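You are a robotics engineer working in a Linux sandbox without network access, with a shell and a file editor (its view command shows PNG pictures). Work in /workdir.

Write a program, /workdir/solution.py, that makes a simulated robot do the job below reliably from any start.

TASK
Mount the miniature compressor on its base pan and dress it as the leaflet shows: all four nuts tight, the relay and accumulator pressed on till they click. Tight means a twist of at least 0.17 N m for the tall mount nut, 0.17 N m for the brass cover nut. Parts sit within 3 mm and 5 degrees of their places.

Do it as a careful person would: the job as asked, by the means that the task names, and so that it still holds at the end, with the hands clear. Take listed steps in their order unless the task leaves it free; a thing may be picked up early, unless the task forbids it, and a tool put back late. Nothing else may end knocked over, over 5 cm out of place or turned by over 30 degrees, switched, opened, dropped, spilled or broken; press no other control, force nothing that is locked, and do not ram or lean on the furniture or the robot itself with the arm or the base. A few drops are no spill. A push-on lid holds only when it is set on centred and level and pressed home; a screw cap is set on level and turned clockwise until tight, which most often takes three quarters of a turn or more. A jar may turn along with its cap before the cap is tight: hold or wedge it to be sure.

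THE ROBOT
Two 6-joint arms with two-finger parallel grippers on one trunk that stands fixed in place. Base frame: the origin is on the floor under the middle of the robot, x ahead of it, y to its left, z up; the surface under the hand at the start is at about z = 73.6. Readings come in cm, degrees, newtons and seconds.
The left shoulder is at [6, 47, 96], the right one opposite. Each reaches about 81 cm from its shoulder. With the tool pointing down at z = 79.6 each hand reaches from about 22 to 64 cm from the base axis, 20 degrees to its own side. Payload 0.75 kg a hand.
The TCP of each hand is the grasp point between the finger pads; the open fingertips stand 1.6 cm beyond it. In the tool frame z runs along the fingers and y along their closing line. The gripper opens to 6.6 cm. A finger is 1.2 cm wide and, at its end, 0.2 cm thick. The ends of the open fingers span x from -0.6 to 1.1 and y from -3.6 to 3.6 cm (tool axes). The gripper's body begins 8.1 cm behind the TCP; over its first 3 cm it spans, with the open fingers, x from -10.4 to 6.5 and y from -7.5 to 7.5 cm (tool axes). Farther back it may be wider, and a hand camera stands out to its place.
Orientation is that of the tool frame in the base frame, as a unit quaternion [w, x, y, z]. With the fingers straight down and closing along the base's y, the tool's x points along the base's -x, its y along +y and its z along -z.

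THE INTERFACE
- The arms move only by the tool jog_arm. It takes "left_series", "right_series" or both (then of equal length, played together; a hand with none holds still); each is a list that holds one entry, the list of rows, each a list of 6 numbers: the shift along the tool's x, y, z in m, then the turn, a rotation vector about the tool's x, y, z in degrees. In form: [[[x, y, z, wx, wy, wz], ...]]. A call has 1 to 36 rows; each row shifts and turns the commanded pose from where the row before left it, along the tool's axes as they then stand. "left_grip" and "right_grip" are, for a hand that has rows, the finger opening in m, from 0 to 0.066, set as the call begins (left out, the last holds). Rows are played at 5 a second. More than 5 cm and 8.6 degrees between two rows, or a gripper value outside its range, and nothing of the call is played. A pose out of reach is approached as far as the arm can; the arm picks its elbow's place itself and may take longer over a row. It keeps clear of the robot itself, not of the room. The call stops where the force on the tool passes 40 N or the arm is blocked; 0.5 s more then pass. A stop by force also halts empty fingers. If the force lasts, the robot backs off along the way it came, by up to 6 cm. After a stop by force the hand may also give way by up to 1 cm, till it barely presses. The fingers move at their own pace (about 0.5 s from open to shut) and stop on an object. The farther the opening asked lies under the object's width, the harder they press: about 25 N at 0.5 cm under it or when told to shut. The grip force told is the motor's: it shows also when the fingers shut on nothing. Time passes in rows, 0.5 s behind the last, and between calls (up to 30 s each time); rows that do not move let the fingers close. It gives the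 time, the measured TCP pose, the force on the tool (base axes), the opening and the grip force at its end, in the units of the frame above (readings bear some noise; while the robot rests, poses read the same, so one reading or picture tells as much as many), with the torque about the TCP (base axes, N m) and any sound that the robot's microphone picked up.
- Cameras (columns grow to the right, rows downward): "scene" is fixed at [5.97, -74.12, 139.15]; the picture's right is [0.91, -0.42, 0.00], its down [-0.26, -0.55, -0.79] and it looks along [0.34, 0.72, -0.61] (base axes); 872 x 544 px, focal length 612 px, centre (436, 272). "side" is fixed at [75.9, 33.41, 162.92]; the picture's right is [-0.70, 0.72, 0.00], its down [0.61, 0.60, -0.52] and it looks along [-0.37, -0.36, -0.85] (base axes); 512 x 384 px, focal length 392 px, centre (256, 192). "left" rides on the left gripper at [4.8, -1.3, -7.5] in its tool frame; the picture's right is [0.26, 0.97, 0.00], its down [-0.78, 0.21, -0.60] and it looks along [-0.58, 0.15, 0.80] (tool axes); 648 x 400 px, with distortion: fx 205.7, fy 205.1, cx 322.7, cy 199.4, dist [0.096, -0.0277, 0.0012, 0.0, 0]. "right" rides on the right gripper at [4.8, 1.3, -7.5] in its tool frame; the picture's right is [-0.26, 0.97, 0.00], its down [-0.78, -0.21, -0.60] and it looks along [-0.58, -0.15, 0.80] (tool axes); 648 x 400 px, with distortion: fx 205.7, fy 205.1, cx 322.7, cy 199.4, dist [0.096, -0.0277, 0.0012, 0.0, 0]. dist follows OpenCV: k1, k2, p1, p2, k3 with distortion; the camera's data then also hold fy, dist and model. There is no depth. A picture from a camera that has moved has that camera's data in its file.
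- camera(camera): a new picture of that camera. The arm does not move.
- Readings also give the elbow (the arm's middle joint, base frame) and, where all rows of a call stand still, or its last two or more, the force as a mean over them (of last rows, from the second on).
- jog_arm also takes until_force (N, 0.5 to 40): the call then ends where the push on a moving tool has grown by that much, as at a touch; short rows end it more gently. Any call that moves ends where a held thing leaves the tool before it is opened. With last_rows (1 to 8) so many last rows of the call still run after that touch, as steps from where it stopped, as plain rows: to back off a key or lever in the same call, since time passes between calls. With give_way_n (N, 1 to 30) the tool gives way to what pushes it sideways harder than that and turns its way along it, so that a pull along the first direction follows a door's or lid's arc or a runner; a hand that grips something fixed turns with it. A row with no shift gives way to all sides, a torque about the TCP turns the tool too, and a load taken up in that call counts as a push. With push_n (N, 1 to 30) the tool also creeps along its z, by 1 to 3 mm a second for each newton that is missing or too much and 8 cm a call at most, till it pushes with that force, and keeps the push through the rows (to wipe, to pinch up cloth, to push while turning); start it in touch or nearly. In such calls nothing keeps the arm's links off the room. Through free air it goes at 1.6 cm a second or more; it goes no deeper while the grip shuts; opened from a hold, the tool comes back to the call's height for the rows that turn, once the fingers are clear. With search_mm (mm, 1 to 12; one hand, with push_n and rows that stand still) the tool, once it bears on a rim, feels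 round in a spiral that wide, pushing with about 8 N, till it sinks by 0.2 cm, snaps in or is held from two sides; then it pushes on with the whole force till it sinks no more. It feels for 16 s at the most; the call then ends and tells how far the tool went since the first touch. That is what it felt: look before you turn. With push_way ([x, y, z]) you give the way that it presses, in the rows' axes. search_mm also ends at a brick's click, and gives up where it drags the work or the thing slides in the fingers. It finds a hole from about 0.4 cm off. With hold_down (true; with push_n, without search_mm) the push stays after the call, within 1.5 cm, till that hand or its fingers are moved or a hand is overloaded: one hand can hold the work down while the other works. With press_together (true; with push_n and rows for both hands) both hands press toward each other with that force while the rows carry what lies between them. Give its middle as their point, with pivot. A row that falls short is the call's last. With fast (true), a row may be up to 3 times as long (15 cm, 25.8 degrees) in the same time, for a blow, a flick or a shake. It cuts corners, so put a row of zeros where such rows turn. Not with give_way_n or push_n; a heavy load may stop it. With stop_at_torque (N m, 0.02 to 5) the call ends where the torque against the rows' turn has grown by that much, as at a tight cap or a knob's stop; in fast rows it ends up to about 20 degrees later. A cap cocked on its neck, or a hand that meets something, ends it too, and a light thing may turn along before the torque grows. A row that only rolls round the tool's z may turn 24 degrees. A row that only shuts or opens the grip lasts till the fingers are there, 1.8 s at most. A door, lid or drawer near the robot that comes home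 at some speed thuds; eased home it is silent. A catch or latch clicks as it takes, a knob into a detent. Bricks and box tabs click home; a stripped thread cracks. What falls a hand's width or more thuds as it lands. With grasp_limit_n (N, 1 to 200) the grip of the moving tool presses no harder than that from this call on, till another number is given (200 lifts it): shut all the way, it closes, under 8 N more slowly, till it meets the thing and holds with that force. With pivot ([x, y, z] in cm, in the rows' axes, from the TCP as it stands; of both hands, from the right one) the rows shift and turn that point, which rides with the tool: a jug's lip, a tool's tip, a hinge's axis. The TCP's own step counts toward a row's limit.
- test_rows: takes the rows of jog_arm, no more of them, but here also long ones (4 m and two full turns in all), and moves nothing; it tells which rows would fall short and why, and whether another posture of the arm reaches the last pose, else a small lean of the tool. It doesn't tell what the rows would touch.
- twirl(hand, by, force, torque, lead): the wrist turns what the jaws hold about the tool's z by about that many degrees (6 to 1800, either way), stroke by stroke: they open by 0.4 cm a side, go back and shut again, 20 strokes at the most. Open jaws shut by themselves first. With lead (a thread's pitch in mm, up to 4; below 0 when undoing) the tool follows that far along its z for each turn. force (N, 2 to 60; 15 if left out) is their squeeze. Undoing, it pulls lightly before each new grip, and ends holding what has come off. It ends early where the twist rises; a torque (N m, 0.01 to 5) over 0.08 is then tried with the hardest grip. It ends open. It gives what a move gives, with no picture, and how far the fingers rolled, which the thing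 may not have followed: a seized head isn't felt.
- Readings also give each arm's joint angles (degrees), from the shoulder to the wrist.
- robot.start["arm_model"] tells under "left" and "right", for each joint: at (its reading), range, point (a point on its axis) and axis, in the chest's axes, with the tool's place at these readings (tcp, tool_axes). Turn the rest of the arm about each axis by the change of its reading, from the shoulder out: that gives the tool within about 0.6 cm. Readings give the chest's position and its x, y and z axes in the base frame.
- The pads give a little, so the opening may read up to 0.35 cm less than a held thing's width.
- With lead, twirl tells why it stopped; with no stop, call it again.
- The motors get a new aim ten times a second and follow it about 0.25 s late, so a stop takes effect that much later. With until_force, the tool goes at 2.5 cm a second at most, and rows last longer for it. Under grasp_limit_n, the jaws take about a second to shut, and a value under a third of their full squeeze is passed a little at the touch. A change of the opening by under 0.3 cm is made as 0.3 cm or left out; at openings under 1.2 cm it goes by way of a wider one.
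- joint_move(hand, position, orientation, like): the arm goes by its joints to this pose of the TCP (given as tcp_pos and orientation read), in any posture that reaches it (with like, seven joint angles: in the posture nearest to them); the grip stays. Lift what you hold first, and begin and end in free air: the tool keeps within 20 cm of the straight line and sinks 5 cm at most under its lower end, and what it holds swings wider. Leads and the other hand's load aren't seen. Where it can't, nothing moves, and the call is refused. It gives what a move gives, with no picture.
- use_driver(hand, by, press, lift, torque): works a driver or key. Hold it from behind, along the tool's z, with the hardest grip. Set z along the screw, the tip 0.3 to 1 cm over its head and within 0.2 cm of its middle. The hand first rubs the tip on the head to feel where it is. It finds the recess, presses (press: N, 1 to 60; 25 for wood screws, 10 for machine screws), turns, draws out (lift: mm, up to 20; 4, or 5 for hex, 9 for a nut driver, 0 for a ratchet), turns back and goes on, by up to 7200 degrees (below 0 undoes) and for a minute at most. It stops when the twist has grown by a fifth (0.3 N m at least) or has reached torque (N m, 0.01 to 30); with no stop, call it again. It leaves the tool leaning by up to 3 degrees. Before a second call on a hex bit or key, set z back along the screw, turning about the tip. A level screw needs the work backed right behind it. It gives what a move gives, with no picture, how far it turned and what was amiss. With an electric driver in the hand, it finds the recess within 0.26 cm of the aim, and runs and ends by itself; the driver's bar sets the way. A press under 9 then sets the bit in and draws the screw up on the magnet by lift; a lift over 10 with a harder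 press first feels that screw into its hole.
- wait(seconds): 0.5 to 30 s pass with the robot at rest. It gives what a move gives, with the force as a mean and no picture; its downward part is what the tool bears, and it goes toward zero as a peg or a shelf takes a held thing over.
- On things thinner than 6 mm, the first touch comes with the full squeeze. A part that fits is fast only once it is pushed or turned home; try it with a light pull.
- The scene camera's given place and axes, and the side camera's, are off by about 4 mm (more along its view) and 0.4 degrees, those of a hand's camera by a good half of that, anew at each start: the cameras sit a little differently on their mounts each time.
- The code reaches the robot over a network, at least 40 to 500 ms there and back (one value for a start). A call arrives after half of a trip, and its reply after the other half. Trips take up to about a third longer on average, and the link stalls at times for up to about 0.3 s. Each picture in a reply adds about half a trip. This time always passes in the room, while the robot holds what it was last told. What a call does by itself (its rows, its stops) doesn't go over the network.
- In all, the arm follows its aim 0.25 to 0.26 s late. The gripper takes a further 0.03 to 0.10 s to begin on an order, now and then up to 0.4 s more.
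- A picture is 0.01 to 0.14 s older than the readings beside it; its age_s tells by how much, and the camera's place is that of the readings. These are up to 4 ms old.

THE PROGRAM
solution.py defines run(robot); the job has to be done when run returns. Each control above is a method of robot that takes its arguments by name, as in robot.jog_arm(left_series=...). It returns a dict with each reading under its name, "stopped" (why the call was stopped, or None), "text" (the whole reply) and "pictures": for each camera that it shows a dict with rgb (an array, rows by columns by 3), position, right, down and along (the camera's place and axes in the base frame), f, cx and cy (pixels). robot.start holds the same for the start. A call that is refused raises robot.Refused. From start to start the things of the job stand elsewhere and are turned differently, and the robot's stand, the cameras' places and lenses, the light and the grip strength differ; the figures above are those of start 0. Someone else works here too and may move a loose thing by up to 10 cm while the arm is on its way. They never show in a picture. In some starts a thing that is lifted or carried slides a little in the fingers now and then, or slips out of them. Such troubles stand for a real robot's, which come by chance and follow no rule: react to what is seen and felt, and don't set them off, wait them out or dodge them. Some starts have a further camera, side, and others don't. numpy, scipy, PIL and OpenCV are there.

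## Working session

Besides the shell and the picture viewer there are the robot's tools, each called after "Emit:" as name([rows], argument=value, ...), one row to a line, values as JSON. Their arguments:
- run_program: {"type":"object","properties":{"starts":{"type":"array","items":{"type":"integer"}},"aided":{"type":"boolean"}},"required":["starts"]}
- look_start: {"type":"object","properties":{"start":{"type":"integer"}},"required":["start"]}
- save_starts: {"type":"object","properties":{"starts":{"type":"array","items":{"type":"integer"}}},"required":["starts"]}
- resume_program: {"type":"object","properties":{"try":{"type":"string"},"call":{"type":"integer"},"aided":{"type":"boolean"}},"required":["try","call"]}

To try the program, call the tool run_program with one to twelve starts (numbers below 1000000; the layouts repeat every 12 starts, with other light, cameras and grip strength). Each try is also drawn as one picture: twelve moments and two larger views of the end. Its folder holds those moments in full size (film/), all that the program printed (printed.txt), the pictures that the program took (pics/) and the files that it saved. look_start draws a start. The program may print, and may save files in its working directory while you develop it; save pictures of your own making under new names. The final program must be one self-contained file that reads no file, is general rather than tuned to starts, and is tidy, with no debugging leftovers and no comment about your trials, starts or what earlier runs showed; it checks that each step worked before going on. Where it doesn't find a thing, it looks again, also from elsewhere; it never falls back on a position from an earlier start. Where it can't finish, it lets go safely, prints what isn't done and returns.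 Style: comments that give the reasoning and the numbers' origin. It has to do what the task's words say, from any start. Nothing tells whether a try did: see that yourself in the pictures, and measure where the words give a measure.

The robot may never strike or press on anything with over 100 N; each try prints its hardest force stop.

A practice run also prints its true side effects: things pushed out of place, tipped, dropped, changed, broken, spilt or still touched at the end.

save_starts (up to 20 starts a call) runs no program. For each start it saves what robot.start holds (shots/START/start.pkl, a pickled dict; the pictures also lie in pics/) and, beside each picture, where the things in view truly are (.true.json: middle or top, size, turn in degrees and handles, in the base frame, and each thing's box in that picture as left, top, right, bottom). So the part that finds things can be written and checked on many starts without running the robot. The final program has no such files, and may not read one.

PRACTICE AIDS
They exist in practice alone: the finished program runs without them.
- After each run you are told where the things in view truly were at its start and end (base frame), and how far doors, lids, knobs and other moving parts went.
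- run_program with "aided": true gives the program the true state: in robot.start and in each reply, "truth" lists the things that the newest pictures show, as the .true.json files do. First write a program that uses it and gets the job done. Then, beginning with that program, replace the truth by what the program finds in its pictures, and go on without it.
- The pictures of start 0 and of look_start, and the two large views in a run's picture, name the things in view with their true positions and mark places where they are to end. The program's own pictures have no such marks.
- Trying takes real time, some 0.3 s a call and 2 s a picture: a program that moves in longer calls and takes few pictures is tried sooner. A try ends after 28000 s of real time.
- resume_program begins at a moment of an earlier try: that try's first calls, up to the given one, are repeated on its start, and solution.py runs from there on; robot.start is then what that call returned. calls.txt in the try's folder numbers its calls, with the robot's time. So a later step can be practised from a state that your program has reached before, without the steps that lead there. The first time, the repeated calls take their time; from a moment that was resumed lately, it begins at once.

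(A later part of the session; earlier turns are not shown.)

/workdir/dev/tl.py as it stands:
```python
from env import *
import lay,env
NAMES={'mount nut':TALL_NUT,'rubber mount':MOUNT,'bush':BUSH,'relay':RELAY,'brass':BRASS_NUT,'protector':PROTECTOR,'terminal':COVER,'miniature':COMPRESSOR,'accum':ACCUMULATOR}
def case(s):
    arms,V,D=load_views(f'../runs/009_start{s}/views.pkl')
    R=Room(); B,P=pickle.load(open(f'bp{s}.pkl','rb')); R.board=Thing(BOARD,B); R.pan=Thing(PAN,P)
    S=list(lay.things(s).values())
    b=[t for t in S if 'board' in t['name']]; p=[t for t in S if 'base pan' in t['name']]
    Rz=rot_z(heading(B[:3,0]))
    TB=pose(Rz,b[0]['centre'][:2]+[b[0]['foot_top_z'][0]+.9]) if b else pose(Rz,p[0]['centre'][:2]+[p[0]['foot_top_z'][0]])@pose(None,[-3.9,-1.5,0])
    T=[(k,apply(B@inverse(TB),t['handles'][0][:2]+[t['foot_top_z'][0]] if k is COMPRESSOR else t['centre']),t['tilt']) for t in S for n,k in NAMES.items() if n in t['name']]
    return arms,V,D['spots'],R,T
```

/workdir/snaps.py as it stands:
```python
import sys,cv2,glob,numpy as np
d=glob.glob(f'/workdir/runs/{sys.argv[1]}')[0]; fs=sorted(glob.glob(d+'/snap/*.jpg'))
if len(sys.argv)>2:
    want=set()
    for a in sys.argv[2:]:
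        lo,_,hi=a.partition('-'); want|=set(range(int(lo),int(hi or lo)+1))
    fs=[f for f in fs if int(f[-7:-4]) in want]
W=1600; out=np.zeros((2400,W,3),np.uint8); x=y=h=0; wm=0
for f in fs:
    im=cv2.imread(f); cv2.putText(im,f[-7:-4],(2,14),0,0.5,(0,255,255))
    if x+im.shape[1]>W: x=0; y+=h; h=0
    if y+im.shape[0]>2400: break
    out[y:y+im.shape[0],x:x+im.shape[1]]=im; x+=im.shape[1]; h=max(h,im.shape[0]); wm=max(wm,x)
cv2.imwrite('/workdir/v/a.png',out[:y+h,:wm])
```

Emit:
run_program(starts=[24,25,26,27,28,29,30,31,32,33,34,35], aided=true)

```text
start 24: the program ran to its end; ended at 3524 s after 1514 calls; force stops 0; side effects: none; picture: runs/033_start24/film.png
truly, at the start (base frame, cm): miniature compressor middle [51.0, -28.6, 81.4], turned -88.0 degrees; black rubber mount middle [30.2, 25.6, 76.5], turned -34.0 degrees; red rubber bush middle [43.9, 14.4, 76.4], turned 11.0 degrees; black rubber mount middle [58.2, 29.5, 76.5], turned -3.0 degrees; red rubber bush middle [49.7, 14.7, 76.4], turned 34.0 degrees; black rubber mount middle [52.4, 26.2, 76.5], turned -98.0 degrees; red rubber bush middle [30.9, 3.9, 76.4], turned -71.0 degrees; overload protector middle [42.5, -41.7, 75.6], turned -10.0 degrees; round terminal cover middle [32.5, -15.8, 77.1], turned -72.0 degrees; tall mount nut middle [36.7, 18.5, 76.9], turned -179.0 degrees; tall mount nut middle [41.9, 33.1, 76.0], turned 16.0 degrees; tall mount nut middle [60.8, 22.0, 75.9], turned -89.0 degrees; suction accumulator middle [34.0, -39.7, 77.2], turned 59.0 degrees; blue start relay middle [58.1, 14.9, 76.7], turned -127.0 degrees; brass cover nut middle [29.5, -26.8, 75.9], turned 106.0 degrees; beige kit board middle [45.0, -4.2, 75.9], turned -88.0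 degrees
truly, at the end (base frame, cm): miniature compressor middle [44.3, -8.3, 84.4], turned -92.0 degrees; black rubber mount middle [39.6, -2.0, 77.7], turned -158.0 degrees; red rubber bush middle [39.6, -2.0, 79.7], turned -10.0 degrees; black rubber mount middle [39.2, -14.4, 77.7], turned -97.0 degrees; red rubber bush middle [39.2, -14.5, 79.7], turned 34.0 degrees; black rubber mount middle [50.2, -8.6, 77.7], turned -141.0 degrees; red rubber bush middle [50.2, -8.6, 79.7], turned -167.0 degrees; overload protector middle [43.0, -9.7, 87.4], turned 172.0 degrees; round terminal cover middle [43.0, -8.3, 87.9], turned -60.0 degrees; tall mount nut middle [50.2, -8.6, 81.8], turned 156.0 degrees; tall mount nut middle [39.2, -14.5, 81.8], turned 42.0 degrees; tall mount nut middle [39.6, -2.0, 81.8], turned 3.0 degrees; suction accumulator middle [37.8, -8.1, 85.1], turned 122.0 degrees; blue start relay middle [43.1, -6.8, 87.5], turned -161.0 degrees; brass cover nut middle [43.0, -8.3, 90.2], turned -129.0 degrees; folded work shirt middle [49.6, -61.5, 77.6], turned -87.0 degrees
DONE 1512 3513.1 131.184307342

start 25: the program ran to its end; ended at 3584 s after 1791 calls; force stops 0; side effects: none; picture: runs/033_start25/film.png
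truly, at the start (base frame, cm): miniature compressor middle [66.5, -24.5, 80.0], turned -79.0 degrees; black rubber mount middle [56.8, 25.2, 75.1], turned -173.0 degrees; red rubber bush middle [39.7, 26.7, 75.0], turned 148.0 degrees; black rubber mount middle [57.5, 16.5, 75.1], turned 96.0 degrees; red rubber bush middle [48.1, 33.0, 75.0], turned -131.0 degrees; black rubber mount middle [63.8, 18.4, 75.1], turned -166.0 degrees; red rubber bush middle [65.3, 24.5, 75.0], turned 41.0 degrees; overload protector middle [43.1, -25.0, 74.3], turned 82.0 degrees; round terminal cover middle [50.4, -35.8, 75.7], turned 159.0 degrees; tall mount nut middle [53.4, 35.7, 74.6], turned -14.0 degrees; tall mount nut middle [64.1, 32.9, 75.5], turned -28.0 degrees; tall mount nut middle [49.4, 20.8, 75.5], turned 90.0 degrees; suction accumulator middle [44.8, -7.0, 75.8], turned 0.0 degrees; blue start relay middle [36.8, 16.2, 74.4], turned 117.0 degrees; brass cover nut middle [41.8, -15.6, 74.1], turned -165.0 degrees; beige kit board middle [56.7, -1.5, 74.5], turned -79.0 degrees
truly, at the end (base frame, cm): miniature compressor middle [45.3, 11.9, 83.0], turned -100.0 degrees; black rubber mount middle [39.3, 6.6, 76.3], turned -176.0 degrees; red rubber bush middle [39.4, 6.7, 78.3], turned 66.0 degrees; black rubber mount middle [51.0, 10.9, 76.3], turned 75.0 degrees; red rubber bush middle [51.0, 11.0, 78.3], turned -116.0 degrees; black rubber mount middle [41.5, 18.9, 76.3], turned 125.0 degrees; red rubber bush middle [41.4, 19.0, 78.3], turned -25.0 degrees; overload protector middle [43.8, 10.6, 86.0], turned -17.0 degrees; round terminal cover middle [44.1, 12.0, 86.5], turned -5.0 degrees; tall mount nut middle [51.0, 11.0, 80.4], turned 99.0 degrees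; tall mount nut middle [41.5, 19.0, 80.4], turned 57.0 degrees; tall mount nut middle [39.3, 6.7, 80.4], turned -171.0 degrees; suction accumulator middle [38.9, 13.0, 83.7], turned -157.0 degrees; blue start relay middle [44.2, 13.6, 86.1], turned -77.0 degrees; brass cover nut middle [44.0, 12.1, 88.8], turned -42.0 degrees; short return bend middle [61.8, 54.2, 76.0], turned -79.0 degrees
DONE 1790 3578.6 121.300280734

start 26: the program ran to its end; ended at 4029 s after 1613 calls; force stops 0; side effects: none; picture: runs/033_start26/film.png
truly, at the start (base frame, cm): miniature compressor middle [60.1, -33.5, 80.3], turned 107.0 degrees; black rubber mount middle [36.3, 8.9, 75.0], turned 174.0 degrees; red rubber bush middle [36.6, 25.6, 75.3], turned -62.0 degrees; black rubber mount middle [58.8, 18.5, 75.4], turned -67.0 degrees; red rubber bush middle [50.3, 20.4, 75.3], turned 87.0 degrees; black rubber mount middle [47.7, 12.0, 75.4], turned 124.0 degrees; red rubber bush middle [43.4, 9.2, 75.3], turned 20.0 degrees; overload protector middle [38.9, -32.0, 74.6], turned -85.0 degrees; round terminal cover middle [47.5, -37.5, 76.0], turned 97.0 degrees; tall mount nut middle [65.1, 30.6, 74.9], turned 3.0 degrees; tall mount nut middle [52.7, 12.2, 75.8], turned -56.0 degrees; tall mount nut middle [59.7, 10.8, 75.8], turned 105.0 degrees; suction accumulator middle [45.0, -31.4, 76.1], turned 88.0 degrees; blue start relay middle [45.0, 32.9, 74.6], turned -18.0 degrees; brass cover nut middle [45.6, -19.9, 75.3], turned 38.0 degrees; beige kit board middle [54.1, -8.1, 74.7], turned -83.0 degrees
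truly, at the end (base frame, cm): miniature compressor middle [47.1, -14.3, 83.3], turned -84.0 degrees; black rubber mount middle [52.9, -13.8, 76.6], turned -159.0 degrees; red rubber bush middle [42.8, -21.1, 78.6], turned -48.0 degrees; black rubber mount middle [42.8, -21.1, 76.6], turned 171.0 degrees; red rubber bush middle [41.6, -8.7, 78.6], turned 143.0 degrees; black rubber mount middle [41.5, -8.6, 76.6], turned 96.0 degrees; red rubber bush middle [52.9, -13.8, 78.6], turned -71.0 degrees; overload protector middle [45.9, -15.9, 86.3], turned -38.0 degrees; round terminal cover middle [45.9, -14.4, 86.8], turned 112.0 degrees; tall mount nut middle [42.8, -21.1, 80.7], turned 29.0 degrees; tall mount nut middle [52.9, -13.8, 80.7], turned -6.0 degrees; tall mount nut middle [41.5, -8.7, 80.7], turned 154.0 degrees; suction accumulator middle [40.6, -14.9, 84.0], turned 63.0 degrees; blue start relay middle [45.7, -13.0, 86.3], turned 36.0 degrees; brass cover nut middle [45.8, -14.4, 89.1], turned -161.0 degrees; short return bend middle [62.3, 54.6, 76.3], turned -83.0 degrees
DONE 1611 4017.3 102.522378508

start 27: the program ran to its end; ended at 3070 s after 1461 calls; force stops 0; side effects: none; picture: runs/033_start27/film.png
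truly, at the start (base frame, cm): miniature compressor middle [69.2, -36.8, 80.1], turned -81.0 degrees; black rubber mount middle [39.2, 6.7, 75.2], turned 12.0 degrees; red rubber bush middle [64.9, 20.8, 74.7], turned -120.0 degrees; black rubber mount middle [64.3, 28.8, 74.8], turned 26.0 degrees; red rubber bush middle [56.4, 29.8, 74.5], turned 6.0 degrees; black rubber mount middle [50.5, 23.6, 75.2], turned -147.0 degrees; red rubber bush middle [50.0, 15.8, 75.1], turned -161.0 degrees; overload protector middle [55.9, -43.2, 75.3], turned 159.0 degrees; round terminal cover middle [38.6, -22.2, 75.6], turned 119.0 degrees; tall mount nut middle [36.3, 11.6, 75.6], turned 79.0 degrees; tall mount nut middle [38.5, 25.8, 75.6], turned -38.0 degrees; tall mount nut middle [43.2, 14.0, 75.6], turned 173.0 degrees; suction accumulator middle [42.7, -50.6, 75.0], turned -86.0 degrees; blue start relay middle [33.1, 23.1, 74.4], turned -38.0 degrees; brass cover nut middle [38.1, -29.0, 74.2], turned -77.0 degrees; beige kit board middle [52.7, -8.3, 74.5], turned -84.0 degrees
truly, at the end (base frame, cm): miniature compressor middle [46.6, -12.9, 83.1], turned -86.0 degrees; black rubber mount middle [52.5, -12.4, 76.4], turned -9.0 degrees; red rubber bush middle [41.2, -7.0, 78.4], turned 143.0 degrees; black rubber mount middle [42.2, -19.4, 76.4], turned -171.0 degrees; red rubber bush middle [42.2, -19.5, 78.4], turned 68.0 degrees; black rubber mount middle [41.2, -7.0, 76.4], turned -149.0 degrees; red rubber bush middle [52.5, -12.4, 78.4], turned 139.0 degrees; overload protector middle [55.6, -43.3, 75.3], turned 159.0 degrees; round terminal cover middle [45.6, -41.1, 75.8], turned 111.0 degrees; tall mount nut middle [52.5, -12.4, 80.5], turned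 144.0 degrees; tall mount nut middle [42.2, -19.5, 80.5], turned 54.0 degrees; tall mount nut middle [41.2, -7.1, 80.5], turned -76.0 degrees; suction accumulator middle [18.7, 3.2, 6.2], turned -151.0 degrees; blue start relay middle [33.0, 23.0, 74.4], turned -38.0 degrees; brass cover nut middle [38.1, -29.0, 74.2], turned -77.0 degrees; short return bend middle [61.2, 54.3, 76.1], turned -84.0 degrees
GAVE UP 12 no loose accumulator was found

start 28: the program ran to its end; ended at 3492 s after 1479 calls; force stops 0; side effects: none; picture: runs/033_start28/film.png
truly, at the start (base frame, cm): miniature compressor middle [46.7, -39.8, 80.7], turned -103.0 degrees; black rubber mount middle [35.5, 2.9, 75.5], turned 4.0 degrees; red rubber bush middle [38.8, 11.8, 75.7], turned 148.0 degrees; black rubber mount middle [58.1, 2.1, 75.8], turned -6.0 degrees; red rubber bush middle [44.4, 21.7, 75.7], turned -146.0 degrees; black rubber mount middle [58.3, 18.2, 75.8], turned -54.0 degrees; red rubber bush middle [62.4, 6.8, 75.7], turned -81.0 degrees; overload protector middle [33.0, -34.7, 75.9], turned -167.0 degrees; round terminal cover middle [25.2, -37.5, 76.1], turned -169.0 degrees; tall mount nut middle [51.1, 10.4, 76.2], turned -115.0 degrees; tall mount nut middle [64.4, 17.6, 76.2], turned -81.0 degrees; tall mount nut middle [39.2, -4.5, 76.2], turned 156.0 degrees; suction accumulator middle [28.5, -22.9, 76.1], turned 165.0 degrees; blue start relay middle [42.6, 16.9, 76.0], turned -129.0 degrees; brass cover nut middle [37.2, -36.1, 75.7], turned 166.0 degrees; beige kit board middle [47.2, -14.8, 75.2], turned -103.0 degrees
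truly, at the end (base frame, cm): miniature compressor middle [50.1, -16.9, 83.7], turned -105.0 degrees; black rubber mount middle [55.9, -18.5, 77.0], turned -135.0 degrees; red rubber bush middle [47.0, -9.6, 79.0], turned 61.0 degrees; black rubber mount middle [47.1, -9.6, 77.0], turned -76.0 degrees; red rubber bush middle [43.9, -21.7, 79.0], turned -171.0 degrees; black rubber mount middle [43.8, -21.7, 77.0], turned -119.0 degrees; red rubber bush middle [55.9, -18.4, 79.0], turned -89.0 degrees; overload protector middle [48.5, -17.9, 86.7], turned -120.0 degrees; round terminal cover middle [49.0, -16.5, 87.2], turned 172.0 degrees; tall mount nut middle [55.9, -18.4, 81.1], turned 8.0 degrees; tall mount nut middle [43.9, -21.7, 81.1], turned -25.0 degrees; tall mount nut middle [47.1, -9.6, 81.1], turned -31.0 degrees; suction accumulator middle [43.8, -15.2, 84.4], turned 109.0 degrees; blue start relay middle [49.2, -15.1, 86.8], turned -129.0 degrees; brass cover nut middle [48.9, -16.5, 89.5], turned -103.0 degrees; folded work shirt middle [36.7, -71.3, 77.0], turned -102.0 degrees
DONE 1477 3480.8 101.946551141

start 29: the program ran to its end; ended at 3957 s after 1651 calls; force stops 0; side effects: none; picture: runs/033_start29/film.png
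truly, at the start (base frame, cm): miniature compressor middle [64.3, -24.2, 81.6], turned -79.0 degrees; black rubber mount middle [37.0, 32.8, 76.4], turned -130.0 degrees; red rubber bush middle [55.6, 36.6, 76.2], turned -99.0 degrees; black rubber mount middle [58.9, 20.2, 76.7], turned 125.0 degrees; red rubber bush middle [43.8, 29.0, 76.6], turned 154.0 degrees; black rubber mount middle [47.2, 35.6, 76.2], turned -65.0 degrees; red rubber bush middle [43.6, 11.9, 76.6], turned -89.0 degrees; overload protector middle [52.1, -19.0, 76.8], turned -135.0 degrees; round terminal cover middle [46.1, -12.9, 77.3], turned -82.0 degrees; tall mount nut middle [44.4, 22.7, 77.1], turned -106.0 degrees; tall mount nut middle [59.1, 31.3, 77.1], turned -172.0 degrees; tall mount nut middle [34.4, 26.2, 77.1], turned 155.0 degrees; suction accumulator middle [50.4, -38.1, 77.3], turned 84.0 degrees; blue start relay middle [37.4, 10.3, 76.8], turned 153.0 degrees; brass cover nut middle [38.1, -1.5, 76.0], turned 99.0 degrees; base pan middle [58.0, 1.1, 78.6], turned -79.0 degrees
truly, at the end (base frame, cm): miniature compressor middle [44.3, 10.2, 84.6], turned -82.0 degrees; black rubber mount middle [38.6, 15.8, 77.9], turned 52.0 degrees; red rubber bush middle [40.3, 3.4, 79.9], turned -159.0 degrees; black rubber mount middle [50.1, 11.1, 77.9], turned 108.0 degrees; red rubber bush middle [50.1, 11.2, 79.9], turned -155.0 degrees; black rubber mount middle [40.3, 3.4, 77.9], turned 126.0 degrees; red rubber bush middle [38.5, 15.8, 79.9], turned -114.0 degrees; overload protector middle [43.2, 8.6, 87.6], turned 103.0 degrees; round terminal cover middle [43.1, 10.1, 88.1], turned -135.0 degrees; tall mount nut middle [38.5, 15.8, 82.0], turned -12.0 degrees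; tall mount nut middle [50.1, 11.2, 82.0], turned -71.0 degrees; tall mount nut middle [40.3, 3.4, 82.0], turned -104.0 degrees; suction accumulator middle [37.9, 9.3, 85.3], turned -165.0 degrees; blue start relay middle [42.8, 11.5, 87.6], turned 107.0 degrees; brass cover nut middle [43.0, 10.0, 90.4], turned 56.0 degrees; short return bend middle [59.2, 54.5, 77.6], turned -79.0 degrees
DONE 1650 3950.6 139.771929649

start 30: the program ran to its end; ended at 3346 s after 1384 calls; force stops 0; side effects: none; picture: runs/033_start30/film.png
truly, at the start (base frame, cm): miniature compressor middle [49.4, -35.7, 80.2], turned -94.0 degrees; black rubber mount middle [32.8, 26.3, 74.8], turned -141.0 degrees; red rubber bush middle [48.6, 26.6, 74.6], turned 175.0 degrees; black rubber mount middle [32.3, 20.6, 74.8], turned 32.0 degrees; red rubber bush middle [38.2, 20.5, 75.1], turned 135.0 degrees; black rubber mount middle [55.9, 6.9, 75.2], turned 140.0 degrees; red rubber bush middle [54.4, 19.1, 75.1], turned 150.0 degrees; overload protector middle [45.6, -23.9, 75.3], turned -148.0 degrees; round terminal cover middle [27.9, -39.4, 75.6], turned -97.0 degrees; tall mount nut middle [64.5, 14.3, 74.6], turned 87.0 degrees; tall mount nut middle [61.7, 19.6, 75.6], turned 70.0 degrees; tall mount nut middle [34.9, 14.1, 75.6], turned 126.0 degrees; suction accumulator middle [34.3, -24.9, 75.9], turned 68.0 degrees; blue start relay middle [38.6, -3.6, 75.4], turned -3.0 degrees; brass cover nut middle [38.6, -35.3, 75.1], turned -24.0 degrees; beige kit board middle [45.9, -10.9, 74.6], turned -94.0 degrees
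truly, at the end (base frame, cm): miniature compressor middle [47.8, -12.7, 83.2], turned -104.0 degrees; black rubber mount middle [41.7, -17.5, 76.4], turned 30.0 degrees; red rubber bush middle [41.5, -17.6, 78.4], turned 74.0 degrees; black rubber mount middle [44.6, -5.4, 76.4], turned -148.0 degrees; red rubber bush middle [44.6, -5.5, 78.4], turned -172.0 degrees; black rubber mount middle [53.5, -14.1, 76.4], turned 107.0 degrees; red rubber bush middle [53.6, -14.0, 78.4], turned 32.0 degrees; overload protector middle [52.0, -29.6, 75.3], turned -161.0 degrees; round terminal cover middle [27.8, -39.4, 75.5], turned -97.0 degrees; tall mount nut middle [44.6, -5.5, 80.5], turned -81.0 degrees; tall mount nut middle [41.6, -17.6, 80.5], turned 165.0 degrees; tall mount nut middle [53.6, -14.1, 80.5], turned -141.0 degrees; suction accumulator middle [47.1, -38.2, 75.9], turned 176.0 degrees; blue start relay middle [54.1, -44.6, 75.4], turned -46.0 degrees; brass cover nut middle [38.6, -35.3, 75.1], turned -24.0 degrees; folded work shirt middle [44.5, -68.3, 76.4], turned -93.0 degrees
GAVE UP 12 there is no free way for the right hand

start 31: the program ran to its end; ended at 3547 s after 1649 calls; force stops 0; side effects: none; picture: runs/033_start31/film.png
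truly, at the start (base frame, cm): miniature compressor middle [41.6, -39.4, 81.5], turned -96.0 degrees; black rubber mount middle [42.7, 4.0, 76.6], turned 0.0 degrees; red rubber bush middle [50.5, 14.3, 76.5], turned -109.0 degrees; black rubber mount middle [48.6, 23.5, 76.2], turned -47.0 degrees; red rubber bush middle [43.5, 19.0, 76.5], turned 150.0 degrees; black rubber mount middle [35.4, 6.5, 76.2], turned -133.0 degrees; red rubber bush middle [56.0, 2.6, 76.5], turned -103.0 degrees; overload protector middle [22.6, -36.1, 75.8], turned 17.0 degrees; round terminal cover middle [22.8, -44.9, 76.8], turned 163.0 degrees; tall mount nut middle [59.7, 16.0, 77.0], turned -11.0 degrees; tall mount nut middle [40.4, 13.8, 77.0], turned -144.0 degrees; tall mount nut middle [67.7, 13.5, 77.0], turned -30.0 degrees; suction accumulator middle [26.8, -16.0, 76.3], turned 177.0 degrees; blue start relay middle [47.8, 5.7, 76.7], turned 105.0 degrees; brass cover nut middle [31.4, -7.6, 75.6], turned 174.0 degrees; beige kit board middle [46.1, -14.2, 75.9], turned -104.0 degrees
truly, at the end (base frame, cm): miniature compressor middle [50.7, -15.0, 84.5], turned -104.0 degrees; black rubber mount middle [56.4, -16.3, 77.8], turned -64.0 degrees; red rubber bush middle [47.4, -7.7, 79.8], turned 144.0 degrees; black rubber mount middle [44.4, -19.8, 77.8], turned 166.0 degrees; red rubber bush middle [44.4, -19.8, 79.8], turned 122.0 degrees; black rubber mount middle [47.4, -7.7, 77.8], turned 133.0 degrees; red rubber bush middle [56.4, -16.3, 79.8], turned -30.0 degrees; overload protector middle [49.1, -16.1, 87.5], turned 79.0 degrees; round terminal cover middle [49.4, -14.7, 88.0], turned -93.0 degrees; tall mount nut middle [47.4, -7.7, 81.9], turned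 74.0 degrees; tall mount nut middle [56.4, -16.3, 81.9], turned -141.0 degrees; tall mount nut middle [44.5, -19.8, 81.9], turned 39.0 degrees; suction accumulator middle [44.4, -13.5, 85.2], turned -104.0 degrees; blue start relay middle [49.8, -13.3, 87.6], turned 111.0 degrees; brass cover nut middle [49.4, -14.7, 90.3], turned 5.0 degrees; folded work shirt middle [34.7, -70.5, 77.7], turned -103.0 degrees
DONE 1648 3541.8 105.265129621

start 32: the program ran to its end; ended at 3660 s after 1776 calls; force stops 0; side effects: none; picture: runs/033_start32/film.png
truly, at the start (base frame, cm): miniature compressor middle [48.6, -29.1, 80.4], turned -97.0 degrees; black rubber mount middle [66.3, 30.1, 75.0], turned 42.0 degrees; red rubber bush middle [54.5, 17.0, 75.3], turned 105.0 degrees; black rubber mount middle [41.9, 21.4, 75.4], turned -113.0 degrees; red rubber bush middle [59.6, 15.3, 75.3], turned 56.0 degrees; black rubber mount middle [37.0, 28.7, 75.4], turned -89.0 degrees; red rubber bush middle [35.5, 9.8, 75.3], turned -4.0 degrees; overload protector middle [37.4, -31.0, 75.5], turned -101.0 degrees; round terminal cover middle [27.5, -33.4, 75.9], turned 18.0 degrees; tall mount nut middle [50.5, 32.9, 74.9], turned 100.0 degrees; tall mount nut middle [63.1, 21.1, 75.8], turned -174.0 degrees; tall mount nut middle [52.9, 24.2, 75.8], turned 154.0 degrees; suction accumulator middle [35.9, -1.4, 76.1], turned 64.0 degrees; blue start relay middle [32.1, 22.9, 74.7], turned -103.0 degrees; brass cover nut middle [29.4, -9.1, 74.8], turned 86.0 degrees; beige kit board middle [46.3, -4.1, 74.8], turned -97.0 degrees
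truly, at the end (base frame, cm): miniature compressor middle [44.4, -9.5, 83.3], turned -99.0 degrees; black rubber mount middle [38.6, -14.8, 76.6], turned -99.0 degrees; red rubber bush middle [40.4, -2.5, 78.6], turned 86.0 degrees; black rubber mount middle [50.2, -10.2, 76.6], turned -8.0 degrees; red rubber bush middle [38.6, -14.8, 78.6], turned 10.0 degrees; black rubber mount middle [40.5, -2.4, 76.6], turned 162.0 degrees; red rubber bush middle [50.2, -10.2, 78.6], turned 82.0 degrees; overload protector middle [42.9, -10.8, 86.3], turned -44.0 degrees; round terminal cover middle [43.2, -9.2, 86.8], turned 7.0 degrees; tall mount nut middle [38.6, -14.8, 80.7], turned 119.0 degrees; tall mount nut middle [40.5, -2.5, 80.7], turned -100.0 degrees; tall mount nut middle [50.2, -10.3, 80.7], turned 170.0 degrees; suction accumulator middle [38.0, -8.5, 84.0], turned -169.0 degrees; blue start relay middle [43.4, -7.8, 86.4], turned -90.0 degrees; brass cover nut middle [43.1, -9.3, 89.1], turned 127.0 degrees; folded work shirt middle [42.1, -61.4, 76.6], turned -96.0 degrees
DONE 1774 3650.2 113.491986179

start 33: the program ran to its end; ended at 2835 s after 1352 calls; force stops 0; side effects: none; picture: runs/033_start33/film.png
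truly, at the start (base frame, cm): miniature compressor middle [50.7, -22.5, 80.8], turned 97.0 degrees; black rubber mount middle [28.0, 20.8, 75.9], turned 111.0 degrees; red rubber bush middle [30.7, 14.3, 75.8], turned 41.0 degrees; black rubber mount middle [24.0, 36.5, 75.6], turned 179.0 degrees; red rubber bush middle [47.0, 37.1, 75.8], turned 11.0 degrees; black rubber mount middle [29.5, 32.9, 75.9], turned -90.0 degrees; red rubber bush middle [44.6, 28.8, 75.8], turned -155.0 degrees; overload protector middle [39.1, -14.2, 76.0], turned -145.0 degrees; round terminal cover middle [38.5, -29.9, 76.5], turned -161.0 degrees; tall mount nut middle [51.8, 32.3, 76.3], turned 178.0 degrees; tall mount nut middle [52.6, 20.7, 76.3], turned 29.0 degrees; tall mount nut middle [49.9, 26.8, 76.3], turned 9.0 degrees; suction accumulator middle [33.0, -20.5, 76.6], turned 85.0 degrees; blue start relay middle [34.6, 18.0, 76.0], turned 139.0 degrees; brass cover nut middle [29.8, -0.6, 75.8], turned -137.0 degrees; beige kit board middle [43.2, 2.3, 75.2], turned -82.0 degrees
truly, at the end (base frame, cm): miniature compressor middle [38.6, -4.0, 83.8], turned -83.0 degrees; black rubber mount middle [44.5, -3.4, 77.1], turned -159.0 degrees; red rubber bush middle [44.5, -3.4, 79.0], turned 104.0 degrees; black rubber mount middle [34.5, -10.9, 77.1], turned -8.0 degrees; red rubber bush middle [34.5, -10.8, 79.0], turned 50.0 degrees; black rubber mount middle [33.0, 1.5, 77.1], turned 161.0 degrees; red rubber bush middle [33.0, 1.5, 79.0], turned 128.0 degrees; round terminal cover middle [37.3, -4.1, 87.2], turned -131.0 degrees; tall mount nut middle [34.5, -10.9, 81.1], turned -131.0 degrees; tall mount nut middle [44.5, -3.4, 81.1], turned 105.0 degrees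; tall mount nut middle [33.0, 1.5, 81.1], turned 100.0 degrees; suction accumulator middle [32.1, -4.8, 84.5], turned 116.0 degrees; blue start relay middle [37.1, -2.7, 86.8], turned 58.0 degrees; brass cover nut middle [37.3, -4.2, 89.5], turned 165.0 degrees; short return bend middle [50.8, 57.7, 76.8], turned -82.0 degrees; short return bend middle [49.7, 65.2, 76.8], turned -82.0 degrees
DONE 1351 2829.2 95.999616986

start 34: the program ran to its end; ended at 3960 s after 1543 calls; force stops 0; side effects: none; picture: runs/033_start34/film.png
truly, at the start (base frame, cm): miniature compressor middle [47.7, -27.0, 80.9], turned 173.0 degrees; black rubber mount middle [34.6, 5.5, 76.0], turned -178.0 degrees; red rubber bush middle [55.4, 14.5, 75.9], turned 13.0 degrees; black rubber mount middle [35.6, 16.7, 75.6], turned 38.0 degrees; red rubber bush middle [42.2, 32.7, 75.0], turned -19.0 degrees; black rubber mount middle [49.0, 31.0, 75.6], turned 20.0 degrees; red rubber bush middle [37.6, 27.5, 75.0], turned 85.0 degrees; overload protector middle [36.6, -8.1, 76.1], turned -8.0 degrees; round terminal cover middle [28.5, -28.4, 76.6], turned 54.0 degrees; tall mount nut middle [67.4, 22.8, 76.4], turned 72.0 degrees; tall mount nut middle [63.2, 26.8, 76.4], turned 84.0 degrees; tall mount nut middle [47.8, 20.6, 76.4], turned 31.0 degrees; suction accumulator middle [33.6, -16.7, 76.7], turned 44.0 degrees; blue start relay middle [42.9, 16.0, 76.1], turned 67.0 degrees; brass cover nut middle [29.3, -7.2, 75.0], turned -143.0 degrees; beige kit board middle [46.6, -6.4, 75.3], turned -102.0 degrees
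truly, at the end (base frame, cm): miniature compressor middle [47.4, -10.6, 83.9], turned -106.0 degrees; black rubber mount middle [53.2, -12.2, 77.2], turned 169.0 degrees; red rubber bush middle [53.2, -12.0, 79.2], turned 30.0 degrees; black rubber mount middle [44.4, -3.2, 77.2], turned 120.0 degrees; red rubber bush middle [41.2, -15.3, 79.2], turned -16.0 degrees; black rubber mount middle [41.1, -15.3, 77.2], turned 7.0 degrees; red rubber bush middle [44.4, -3.2, 79.2], turned -155.0 degrees; overload protector middle [45.8, -11.7, 86.9], turned 1.0 degrees; round terminal cover middle [46.2, -10.2, 87.4], turned -7.0 degrees; tall mount nut middle [44.5, -3.2, 81.3], turned -31.0 degrees; tall mount nut middle [41.2, -15.2, 81.3], turned 167.0 degrees; tall mount nut middle [53.2, -12.1, 81.3], turned 142.0 degrees; suction accumulator middle [41.2, -8.9, 84.6], turned 78.0 degrees; blue start relay middle [46.6, -8.8, 86.9], turned 89.0 degrees; brass cover nut middle [46.2, -10.2, 89.7], turned 26.0 degrees; folded work shirt middle [37.6, -63.2, 77.1], turned -101.0 degrees
DONE 1541 3947.8 133.235187604

start 35: the program ran to its end; ended at 6247 s after 2693 calls; force stops 0; side effects: short bend tipped; tall bend tipped; terminal nut on the floor; tall bend was pushed out of place; short bend was pushed out of place; picture: runs/033_start35/film.png
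truly, at the start (base frame, cm): miniature compressor middle [70.0, -27.9, 80.1], turned 6.0 degrees; black rubber mount middle [46.0, 15.2, 75.1], turned -9.0 degrees; red rubber bush middle [53.4, 21.9, 75.0], turned 70.0 degrees; black rubber mount middle [57.5, 37.3, 74.8], turned 27.0 degrees; red rubber bush middle [57.3, 31.5, 75.0], turned -77.0 degrees; black rubber mount middle [64.5, 39.4, 74.7], turned -153.0 degrees; red rubber bush middle [64.8, 28.9, 75.0], turned 31.0 degrees; overload protector middle [46.5, -5.9, 75.2], turned 122.0 degrees; round terminal cover middle [51.3, -33.0, 75.4], turned 29.0 degrees; tall mount nut middle [38.6, 15.0, 74.5], turned -75.0 degrees; tall mount nut middle [69.2, 35.8, 74.5], turned 102.0 degrees; tall mount nut middle [65.1, 21.5, 75.5], turned -175.0 degrees; suction accumulator middle [51.1, -21.8, 75.8], turned -45.0 degrees; blue start relay middle [56.0, 27.3, 75.3], turned 25.0 degrees; brass cover nut middle [51.2, -14.5, 75.0], turned 167.0 degrees; base pan middle [63.3, 2.3, 77.1], turned -76.0 degrees
truly, at the end (base frame, cm): miniature compressor middle [49.6, 17.7, 83.1], turned -117.0 degrees; black rubber mount middle [54.7, 15.0, 76.3], turned -121.0 degrees; red rubber bush middle [48.0, 25.6, 78.3], turned -12.0 degrees; black rubber mount middle [48.1, 25.6, 76.3], turned -69.0 degrees; red rubber bush middle [42.3, 14.6, 78.3], turned 179.0 degrees; black rubber mount middle [42.4, 14.5, 76.3], turned 30.0 degrees; red rubber bush middle [54.7, 15.1, 78.3], turned 79.0 degrees; overload protector middle [47.8, 17.0, 86.0], turned 125.0 degrees; round terminal cover middle [48.5, 18.3, 86.5], turned -99.0 degrees; tall mount nut middle [54.8, 15.1, 80.4], turned 26.0 degrees; tall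 mount nut middle [48.0, 25.6, 80.4], turned -74.0 degrees; tall mount nut middle [42.3, 14.5, 80.4], turned -24.0 degrees; suction accumulator middle [43.8, 20.7, 83.8], turned -85.0 degrees; blue start relay middle [49.1, 19.6, 86.1], turned -49.0 degrees; brass cover nut middle [-50.6, -142.2, 0.4], turned 35.0 degrees; short return bend middle [60.1, 63.1, 76.1], turned -76.0 degrees
GAVE UP 16 no loose brass nut was found
```

```bash
cd /workdir; cat sm lg lq; ./sm 033 | cut -c1-200
```

```text
#!/bin/bash
# sm RUN: troubles per start
for d in /workdir/runs/$1_start*; do echo "== $(basename $d) $(grep -c MOUNTED $d/log.txt) mounted, $(grep -c WATCHDOG $d/log.txt) wd, $(grep -c '^LEG' $d/log.txt) legs"; /workdir/lg $(basename $d) | awk '/^# /{n=$2} /TROUBLE|trouble over|REFUSED|stuck|confirm|Error/{print n, $0} /^# .*(passed its limit|blocked|thud|crack|out of reach)/{print}' | cut -c1-${W:-200}; done
#!/bin/bash
# lg RUN [from] [to]: the log without clutter
sed -e 's/[a-z]* joints allow[^]]*\]//' -e 's/^     #/#/' -e 's/jog_arm/j/' -e 's/\(\.[0-9][0-9][0-9]\)[0-9]*/\1/g' -e 's/  */ /g' /workdir/runs/$1/log.txt | awk -v a=${2:-0} -v b=${3:-99999} '/^# /{n=$2} n>=a&&n<=b'
#!/bin/bash
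# lq RUN from to : log without plain moves
/workdir/lg "$@" | grep -v "^# .* j . [0-9]* [0-9.]* \[.*[0-9] *$" | grep -v "^# .*_grip': 0.066} .*[0-9] *$" | grep -v "^# .* j . 4 {'[a-z]*_grip': [0-9.]*} .*[0-9] *$" | grep -v WATCHDOG | grep -v "^# .*joint_move.*[0-9] *$" | cut -c1-${W:-190}
== 033_start24 15 mounted, 5 wd, 32 legs
1188  stuck [ 0. -0.04 0.41] [ 0.3 -0.9 5.7] TRUE [42.9, -9.8, 87.9] y172 t0
1256  confirm [-0.07 0.11 0.77] 2.31 0.57 66.80 snap142
1256 TROUBLE the relay does not sit in its place 
== 033_start25 15 mounted, 4 wd, 42 legs
1382  stuck [ 0.05 -0.11 0.32] [ 0.5 -0.7 5.7] TRUE [43.8, 10.6, 86.3] y-17 t0
== 033_start26 15 mounted, 6 wd, 36 legs
261 TROUBLE the rubber mount is not where it was 
1444  confirm [ 0. -0.01 0.39] 0.35 0.54 53.87 snap158
1509  stuck [0.07 0.13 0.59] [ 0.6 0.2 14.2] TRUE [45.8, -14.3, 87.4] y113 t0
== 033_start27 10 mounted, 8 wd, 27 legs
1206 TROUBLE the accumulator is not where it was 
1293  stuck [ 0.04 -0.02 1.1 ] [-3.7 -3.8 9.8] TRUE [40.1, -13.2, 84.8] y174 t4
1306  stuck [0.2 0.15 1.03] [-4.5 -6.7 8.8] TRUE [40.2, -13.0, 84.8] y175 t8
# 1326 j r 4 {'right_grip': 0.040} 2751.10 [38.71, -12.44, 84.59] F [-0.6, -0.3, -1.6] w 4.05 0.10 | heard: thud
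1336  confirm [ 0.12 0.26 -0.28] 1.22 0.21 -6.86 snap139
1336 TROUBLE the accumulator does not sit in its place 
1391 TROUBLE no loose accumulator was found 
1459 TROUBLE no loose accumulator was found 
== 033_start28 15 mounted, 4 wd, 29 legs
157 TROUBLE the rubber mount is not where it was 
1220  confirm [-0.01 0.01 0.38] 3.37 0.52 51.63 snap133
1308  trouble over the seat the right hand was stopped on its way
1308 TROUBLE the right hand was stopped on its way 
== 033_start29 15 mounted, 7 wd, 42 legs
448  stuck [0.02 0.13 2.63] [-1.1 -1.2 -0.4] TRUE [47.7, -7.2, 86.9] y-81 t1
1302  stuck [0.16 0.22 0.99] [-1.9 -3.6 7.4] TRUE [38.0, 9.5, 86.2] y-163 t3
1431  stuck [ 0.08 -0.04 0.41] [-1.2 0.4 6.3] TRUE [43.3, 8.5, 87.9] y103 t0
1542  stuck [0.15 0.08 1.03] [-3.7 -4.7 5.9] TRUE [43.1, 10.1, 89.1] y-136 t1
== 033_start30 10 mounted, 5 wd, 33 legs
896 TROUBLE the tall nut is not in the fingers 
1317 TROUBLE the accumulator does not sit in the fingers as it should 
1345 TROUBLE there is no free way for the right hand 
1364 TROUBLE there is no free way for the right hand 
1383 TROUBLE there is no free way for the right hand 
== 033_start31 15 mounted, 8 wd, 25 legs
308 TROUBLE the red bush is not where it was 
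1134  stuck [0.15 0.03 1.13] [6.8 5.8 8.7] TRUE [48.8, -16.3, 88.1] y63 t1
1146  stuck [-0.21 -0.12 0.92] [-6.4 -4.8 9.5] TRUE [48.5, -16.3, 88.0] y64 t8
1157  stuck [0.04 0.01 0.38] [-3.3 -1.5 7.6] TRUE [48.6, -16.3, 88.0] y65 t15
1177  confirm [-0.02 -0.18 0.36] 17.77 0.51 38.45 snap124
1177 TROUBLE the protector does not sit in its place 
1304  confirm [-0.01 -0.05 0.39] 0.71 0.51 48.32 snap143
1359  stuck [0.1 0.05 0.55] [ 2.1 3.3 12.2] TRUE [49.0, -14.9, 88.6] y-94 t0
# 1493 j r 1 3297.80 [50.48, -17.58, 92.68] F [0.6, -0.1, 0.0] w 3.19 0.10 stopped in row 1 (right hand): the arm was blocked (hand on something outside); the commanded pose is now the measured one | 
== 033_start32 15 mounted, 6 wd, 35 legs
230  trouble over the seat the rubber mount does not go into its seat
231 TROUBLE the rubber mount does not go into its seat 
328  confirm [-0. 0.07 0.03] 0.64 0.77 70.58 snap37
1286  stuck [-0.09 -0.15 1. ] [-1.2 1.5 5.6] TRUE [38.0, -8.7, 84.9] y-170 t1
1306  confirm [-0.08 0.02 0.22] 0.32 0.54 48.46 snap148
1379  stuck [0.1 0.11 0.56] [-2.5 -2. 11.7] TRUE [43.0, -10.6, 86.8] y-44 t0
1479  stuck [ 0.17 -0.03 0.68] [ 0.7 -0.5 14.2] TRUE [43.5, -7.8, 87.0] y-85 t0
1498  confirm [0.07 0.12 0.3 ] 8.81 0.55 57.48 snap172
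1498 TROUBLE the relay does not sit in its place 
1607  stuck [0.01 0.04 0.62] [-1.2 -1.5 6.6] TRUE [43.2, -9.2, 87.4] y6 t0
== 033_start33 15 mounted, 4 wd, 27 legs
1034  stuck [0.03 0.09 0.5 ] [ 1.2 -0.6 9.7] TRUE [37.5, -5.6, 87.2] y-87 t0
1097  confirm [-0.03 -0.05 0.4 ] 1.35 0.54 55.95 snap121
1162  stuck [0.15 0.09 0.99] [1. 0.9 8.8] TRUE [37.4, -4.1, 88.2] y-131 t0
== 033_start34 15 mounted, 9 wd, 32 legs
553  confirm [-0.01 0.01 0. ] 2.01 0.67 60.76 snap59
1295  stuck [-0.01 -0.01 0.42] [-3.2 -2.4 8.6] TRUE [45.7, -11.6, 87.1] y2 t0
1376  stuck [0.21 0.1 0.76] [ 0. 0.1 12.1] TRUE [46.8, -8.7, 87.6] y89 t0
== 033_start35 14 mounted, 14 wd, 69 legs
624 TROUBLE no loose accumulator was found 
827 TROUBLE list.remove(x): x not in list Traceback (most recent call last):
827 ValueError: list.remove(x): x not in list
2096  stuck [ 0.38 -0.09 0.92] [-3.6 3.3 11.9] TRUE [44.0, 20.5, 84.7] y-84 t3
2156  stuck [0.06 0.06 0.56] [-1.7 0.3 5.6] TRUE [47.8, 17.1, 86.5] y125 t0
2272  stuck [ 0.16 -0.16 1.03] [-4.3 3.1 10.5] TRUE [48.5, 18.2, 87.5] y-98 t0
# 2307 j l 4 {'grasp_limit_n': 200, 'left_grip': 0.0} 5140.80 [48.68, 18.36, 93.54] F [4.0, -2.3, 0.7] w 0.00 25.10 stopped in row 2 (left hand): the held thing left the tool; the commanded pose is no
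2310  trouble over the seat the brass nut is not in the fingers
2333  confirm [-0. -0.28 0.51] 5.22 0.10 -29.57 snap224
2333 TROUBLE the brass nut does not sit in its place 
2454 TROUBLE no loose brass nut was found 
2573 TROUBLE no loose brass nut was found 
2691 TROUBLE no loose brass nut was found 
```

```bash
cd /workdir; wc -l /tmp/cross1.txt; pgrep -af dry.py | cut -c1-60; grep -E "TROUBLE|FEW" /tmp/cross1.txt | sed -E 's/^(L[0-9_]+).*(.{260})$/\1 ... \2/'
```

```text
60 /tmp/cross1.txt
L3_4 ...  44 [DRAW 1.6 r [-9. -7.  2.] lean0 0.8 asl12-> [ 2.1 -0.1] -1] mou:r20>20! mou:l10>10 mou:r20>20! mou:l47>20L mou:l50>40 mou:r20>20! com:r10>10OVER0.0! bus:l20>20 bus:r0>0! TROUBLE the fingers cannot get at the red bush <module>/mount/fetch/open_leg/make_room
L6_7 ... ou:l40>40 mou:r10>10! mou:l1>20 mou:r10>10! mou:l2>20 mou:r10>10! com:r20>20OVER0.6! bus:l20>20 bus:r0>0! bus:l10>10 bus:r10>10! bus:l9>10L bus:r50>40 bus:r10>10! nut:l40>40 TROUBLE the fingers cannot get at the tall nut <module>/mount/fetch/open_leg/make_room
L11_0 ... 0! bus:l0>0 bus:r20>20 bus:r0>0! bus:l20>20! bus:l0>0 bus:r20>20! nut:l10>10 nut:r20>20 nut:r0>0! nut:l3>0L nut:r40>50 nut:r0>0! nut:l10>10L nut:r40>50 nut:r0>0! acc:r15>0L TROUBLE there is no free way for the right hand <module>/mount/fetch/take/travel/way_to
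L11_4 ... :l20>20 mou:r20>20! mou:l34(4)>40 mou:r20>20! com:r10>10OVER0.0! bus:l20>20 bus:r0>0! bus:l40>40 bus:r10>10! bus:l20>20 bus:r10>10! nut:l50>50 nut:r0>0! nut:l47>40 nut:r0>0! TROUBLE the fingers cannot get at the tall nut <module>/mount/fetch/open_leg/make_room
L0_7 ... 29 legs 14 looks 68 mou:l30>30 mou:r10>10! mou:l40>40 mou:r10>10! mou:l10>10 mou:r10>10! com:r20>20OVER0.5! bus:l30>30 bus:r0>0! bus:l30>30! bus:r10>10! nut:l10>10 nut:r0>0! TROUBLE the fingers cannot get at the tall nut <module>/mount/fetch/open_leg/make_room
L9_4 ... 0 1.0 asl10-> [ 2.5 -0.3] -4] mou:r20>20! mou:l0>0 mou:r20>20! mou:l20>10 mou:r20>20! com:r10>10OVER0.0! bus:r10>10! bus:l20>20 bus:r10>10! bus:l30>30 bus:r10>10! nut:l40>40 TROUBLE the fingers cannot get at the tall nut <module>/mount/fetch/open_leg/make_room
L10_5 ... (3) acc:r43(3)>43L(3) acc:r43(3)>43L(3) acc:r43(3)>43L(3) acc:r43(3)>43L(3) acc:r43(3)>43L(3) acc:r43(3)>43L(3) acc:r43(3)>43L(3) acc:r43(3)>43L(3) acc:r43(3)>43L(3) acc:r43(3)>43L(3) TROUBLE the pan's way could not be cleared <module>/bring_pan_near/clear_way
L6_4 ... mou:l11>10 mou:r20>20! mou:l2>20 mou:r20>20! com:r20>20OVER0.2! bus:l20>20 bus:r0>0! bus:l10>10 bus:r10>10! bus:l9>10L bus:r50>40 bus:r10>10! nut:l10>10 nut:r0>0! nut:l40>40 TROUBLE the fingers cannot get at the tall nut <module>/mount/fetch/open_leg/make_room
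L9_7 cpu 37 legs 13 looks 60 mou:r20>20! mou:l10>10 mou:r10>10! mou:l10>20 mou:r0>0! com:r20>20OVER0.0! bus:r0>0! bus:l20>20 bus:r0>0! bus:l30>30 bus:r10>10! nut:l40>40 TROUBLE the fingers cannot get at the tall nut <module>/mount/fetch/open_leg/make_room
L1_4 cpu 26 legs 5 looks 20 acc:r1>0L [DRAW 2.0 r [-5. -8.  4.] lean0 1.0 asl12-> [ 3.1 -0. ] -1] mou:l30>30 mou:r20>20! TROUBLE the fingers cannot get at the rubber mount <module>/mount/fetch/open_leg/make_room
```

```bash
cd /workdir; W=230 ./lq 033_start27 1255 1340; python3 snaps.py 033_start27 134 135 136 137
```

```text
 refit pan [ 0.02 -0.02 0.04] [ 0.09 0.01 -0.28] 0.51 1829 snap126
found accumulator [ 3.83 -27.01 1.74] 88.45 45.91 0.52 6 tried 2 0.20
INSPECT accumulator [ 59.5 -34.66 75.86] [-0.1 0. 0.14] 90.26 0.59 109.54 snap127 TRUE [59.6, -34.8, 75.9] y8 t90
LEG accumulator [ 59.5 -34.66 75.86] right [ 0.77 0. -0.64] goal [ 40.06 -13.3 83.73] [ 0. -0. 1.] cpu 105.36
 refit compressor [-0.05 0.05 -0.05] [-0.02 0.24 0.43] 0.59 862 snap128
 refit accumulator [-0.01 -0.02 -0.01] [0.01 0. 0.22] 0.54 94 snap129
 take miss [-0.05 0.01 0.12]
# 1284 j r 4 {'grasp_limit_n': 200, 'right_grip': 0.0} 2659.70 [59.26, -34.0, 76.97] F [-3.1, -1.2, 2.8] w 3.04 33.10 
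 refit accumulator [0.1 0.01 0.01] [0.23 1.17 0.26] 0.35 67 snap130
 hold False [ 59.38 -34.71 78.02] 90.35 TRUE [59.4, -34.9, 78.1] y8 t90
 refit accumulator [0.15 0.01 0.06] [0.15 4.22 0.14] 0.44 68 snap131
 hold True [ 40.06 -13.52 86.89] 3.62 TRUE [40.1, -13.5, 86.8] y174 t1
 refit compressor [-0.03 -0.01 -0. ] [ 0. -0. 0.03] 0.58 153 snap132
 above [ 0.02 -0.05 1.45] TRUE [40.1, -13.3, 85.1] y174 t4
 lower 1.05 [-0.01 -0.04 1.11] [-0.8 -1.9 2.9]
 lower 0.65 [ 0.04 -0.02 1.1 ] [-3.7 -3.8 9.8]
 stuck [ 0.04 -0.02 1.1 ] [-3.7 -3.8 9.8] TRUE [40.1, -13.2, 84.8] y174 t4
# 1294 j r 2 {'push_n': 9, 'search_mm': 2.5, 'push_way': [-0.715, -0.011, 0.698]} 2699.00 [39.1, -12.45, 85.61] F [1.0, 4.9, 8.8] w 3.04 33.00 | the right tool went since the first touch: [-0.01, 0.27, -0.09]
 lowered [0.06 0.3 1.04] [ 0.2 0.3 -0.4] TRUE [40.1, -12.9, 84.8] y175 t8
 refit accumulator [ 0.36 0.14 -0.65] [-0.35 -1.4 -0.37] 0.48 70 snap133
 hold False [ 40.08 -13.01 85.92] 0.05 TRUE [40.1, -12.9, 86.0] y175 t8
 refit compressor [-0. -0. 0.] [0. 0. 0.01] 0.61 157 snap134
 above [-0.06 -0.01 1.35] TRUE [40.0, -13.2, 85.1] y175 t8
 lower 0.95 [0.08 0. 1. ] [-3.5 -3.9 4.3]
 lower 0.55 [0.2 0.15 1.03] [-4.5 -6.7 8.8]
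 stuck [0.2 0.15 1.03] [-4.5 -6.7 8.8] TRUE [40.2, -13.0, 84.8] y175 t8
# 1307 j r 2 {'push_n': 9, 'search_mm': 2.5, 'push_way': [-0.713, -0.006, 0.701]} 2724.50 [37.88, -10.74, 80.29] F [-0.5, -1.9, 2.1] w 3.04 33.60 stopped in row 2 (right hand): it sank and bears again, or is held from two sides; t
 lowered [-1.18 2.06 -4.3 ] [-1.5 -3.1 0.2] TRUE [38.8, -11.1, 79.6] y176 t13
 refit accumulator [ 0.55 -0.02 -0.26] [-0.02 -0.04 -0.02] 0.33 75 snap135
 hold True [ 39.31 -11.4 85.7 ] 0.87 TRUE [38.9, -11.0, 86.0] y176 t13
 refit compressor [ 0.01 0.02 -0. ] [-0. 0. 0.02] 0.59 170 snap136
 above [-0.04 0.03 1.4 ] TRUE [39.6, -12.9, 85.4] y176 t13
 lower 1.00 [-0.04 -0.05 0.92] [-0.4 -0.9 1. ]
 lower 0.60 [-0.08 -0.07 0.48] [0.6 0.5 1.6]
 lower 0.20 [-0.12 -0.1 0.03] [-1. -1. 2.]
 lower -0.13 [-0.01 0.05 -0.14] [1.1 1.5 2.2]
 lower -0.29 [-0.01 0.05 -0.14] [-1.1 -1.2 2.5]
 lower -0.45 [ 0.03 0.05 -0.14] [-4.2 -5.7 7.7]
 lowered [ 0.03 0.05 -0.14] [-4.2 -5.7 7.7] TRUE [39.6, -12.9, 83.9] y176 t13
 press 10 [ 0.01 0.03 -0.14] [-2.1 -5.1 7.2] False
 press 14 [ 0.01 0.03 -0.15] [-0.9 -1.7 12.6] False
 press 18 [-0.01 0.02 -0.14] [-0.9 -4.4 16.9] False
# 1326 j r 4 {'right_grip': 0.040} 2751.10 [38.71, -12.44, 84.59] F [-0.6, -0.3, -1.6] w 4.05 0.10 | heard: thud
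 refit accumulator [ 0.1 -0.41 -0.16] [ 0.03 -0.79 0. ] 0.20 94 snap137
 refit compressor [-0. -0.01 -0.01] [-0.03 0.04 -0.16] 0.57 682 snap138
 confirm [ 0.12 0.26 -0.28] 1.22 0.21 -6.86 snap139
TROUBLE the accumulator does not sit in its place 
```

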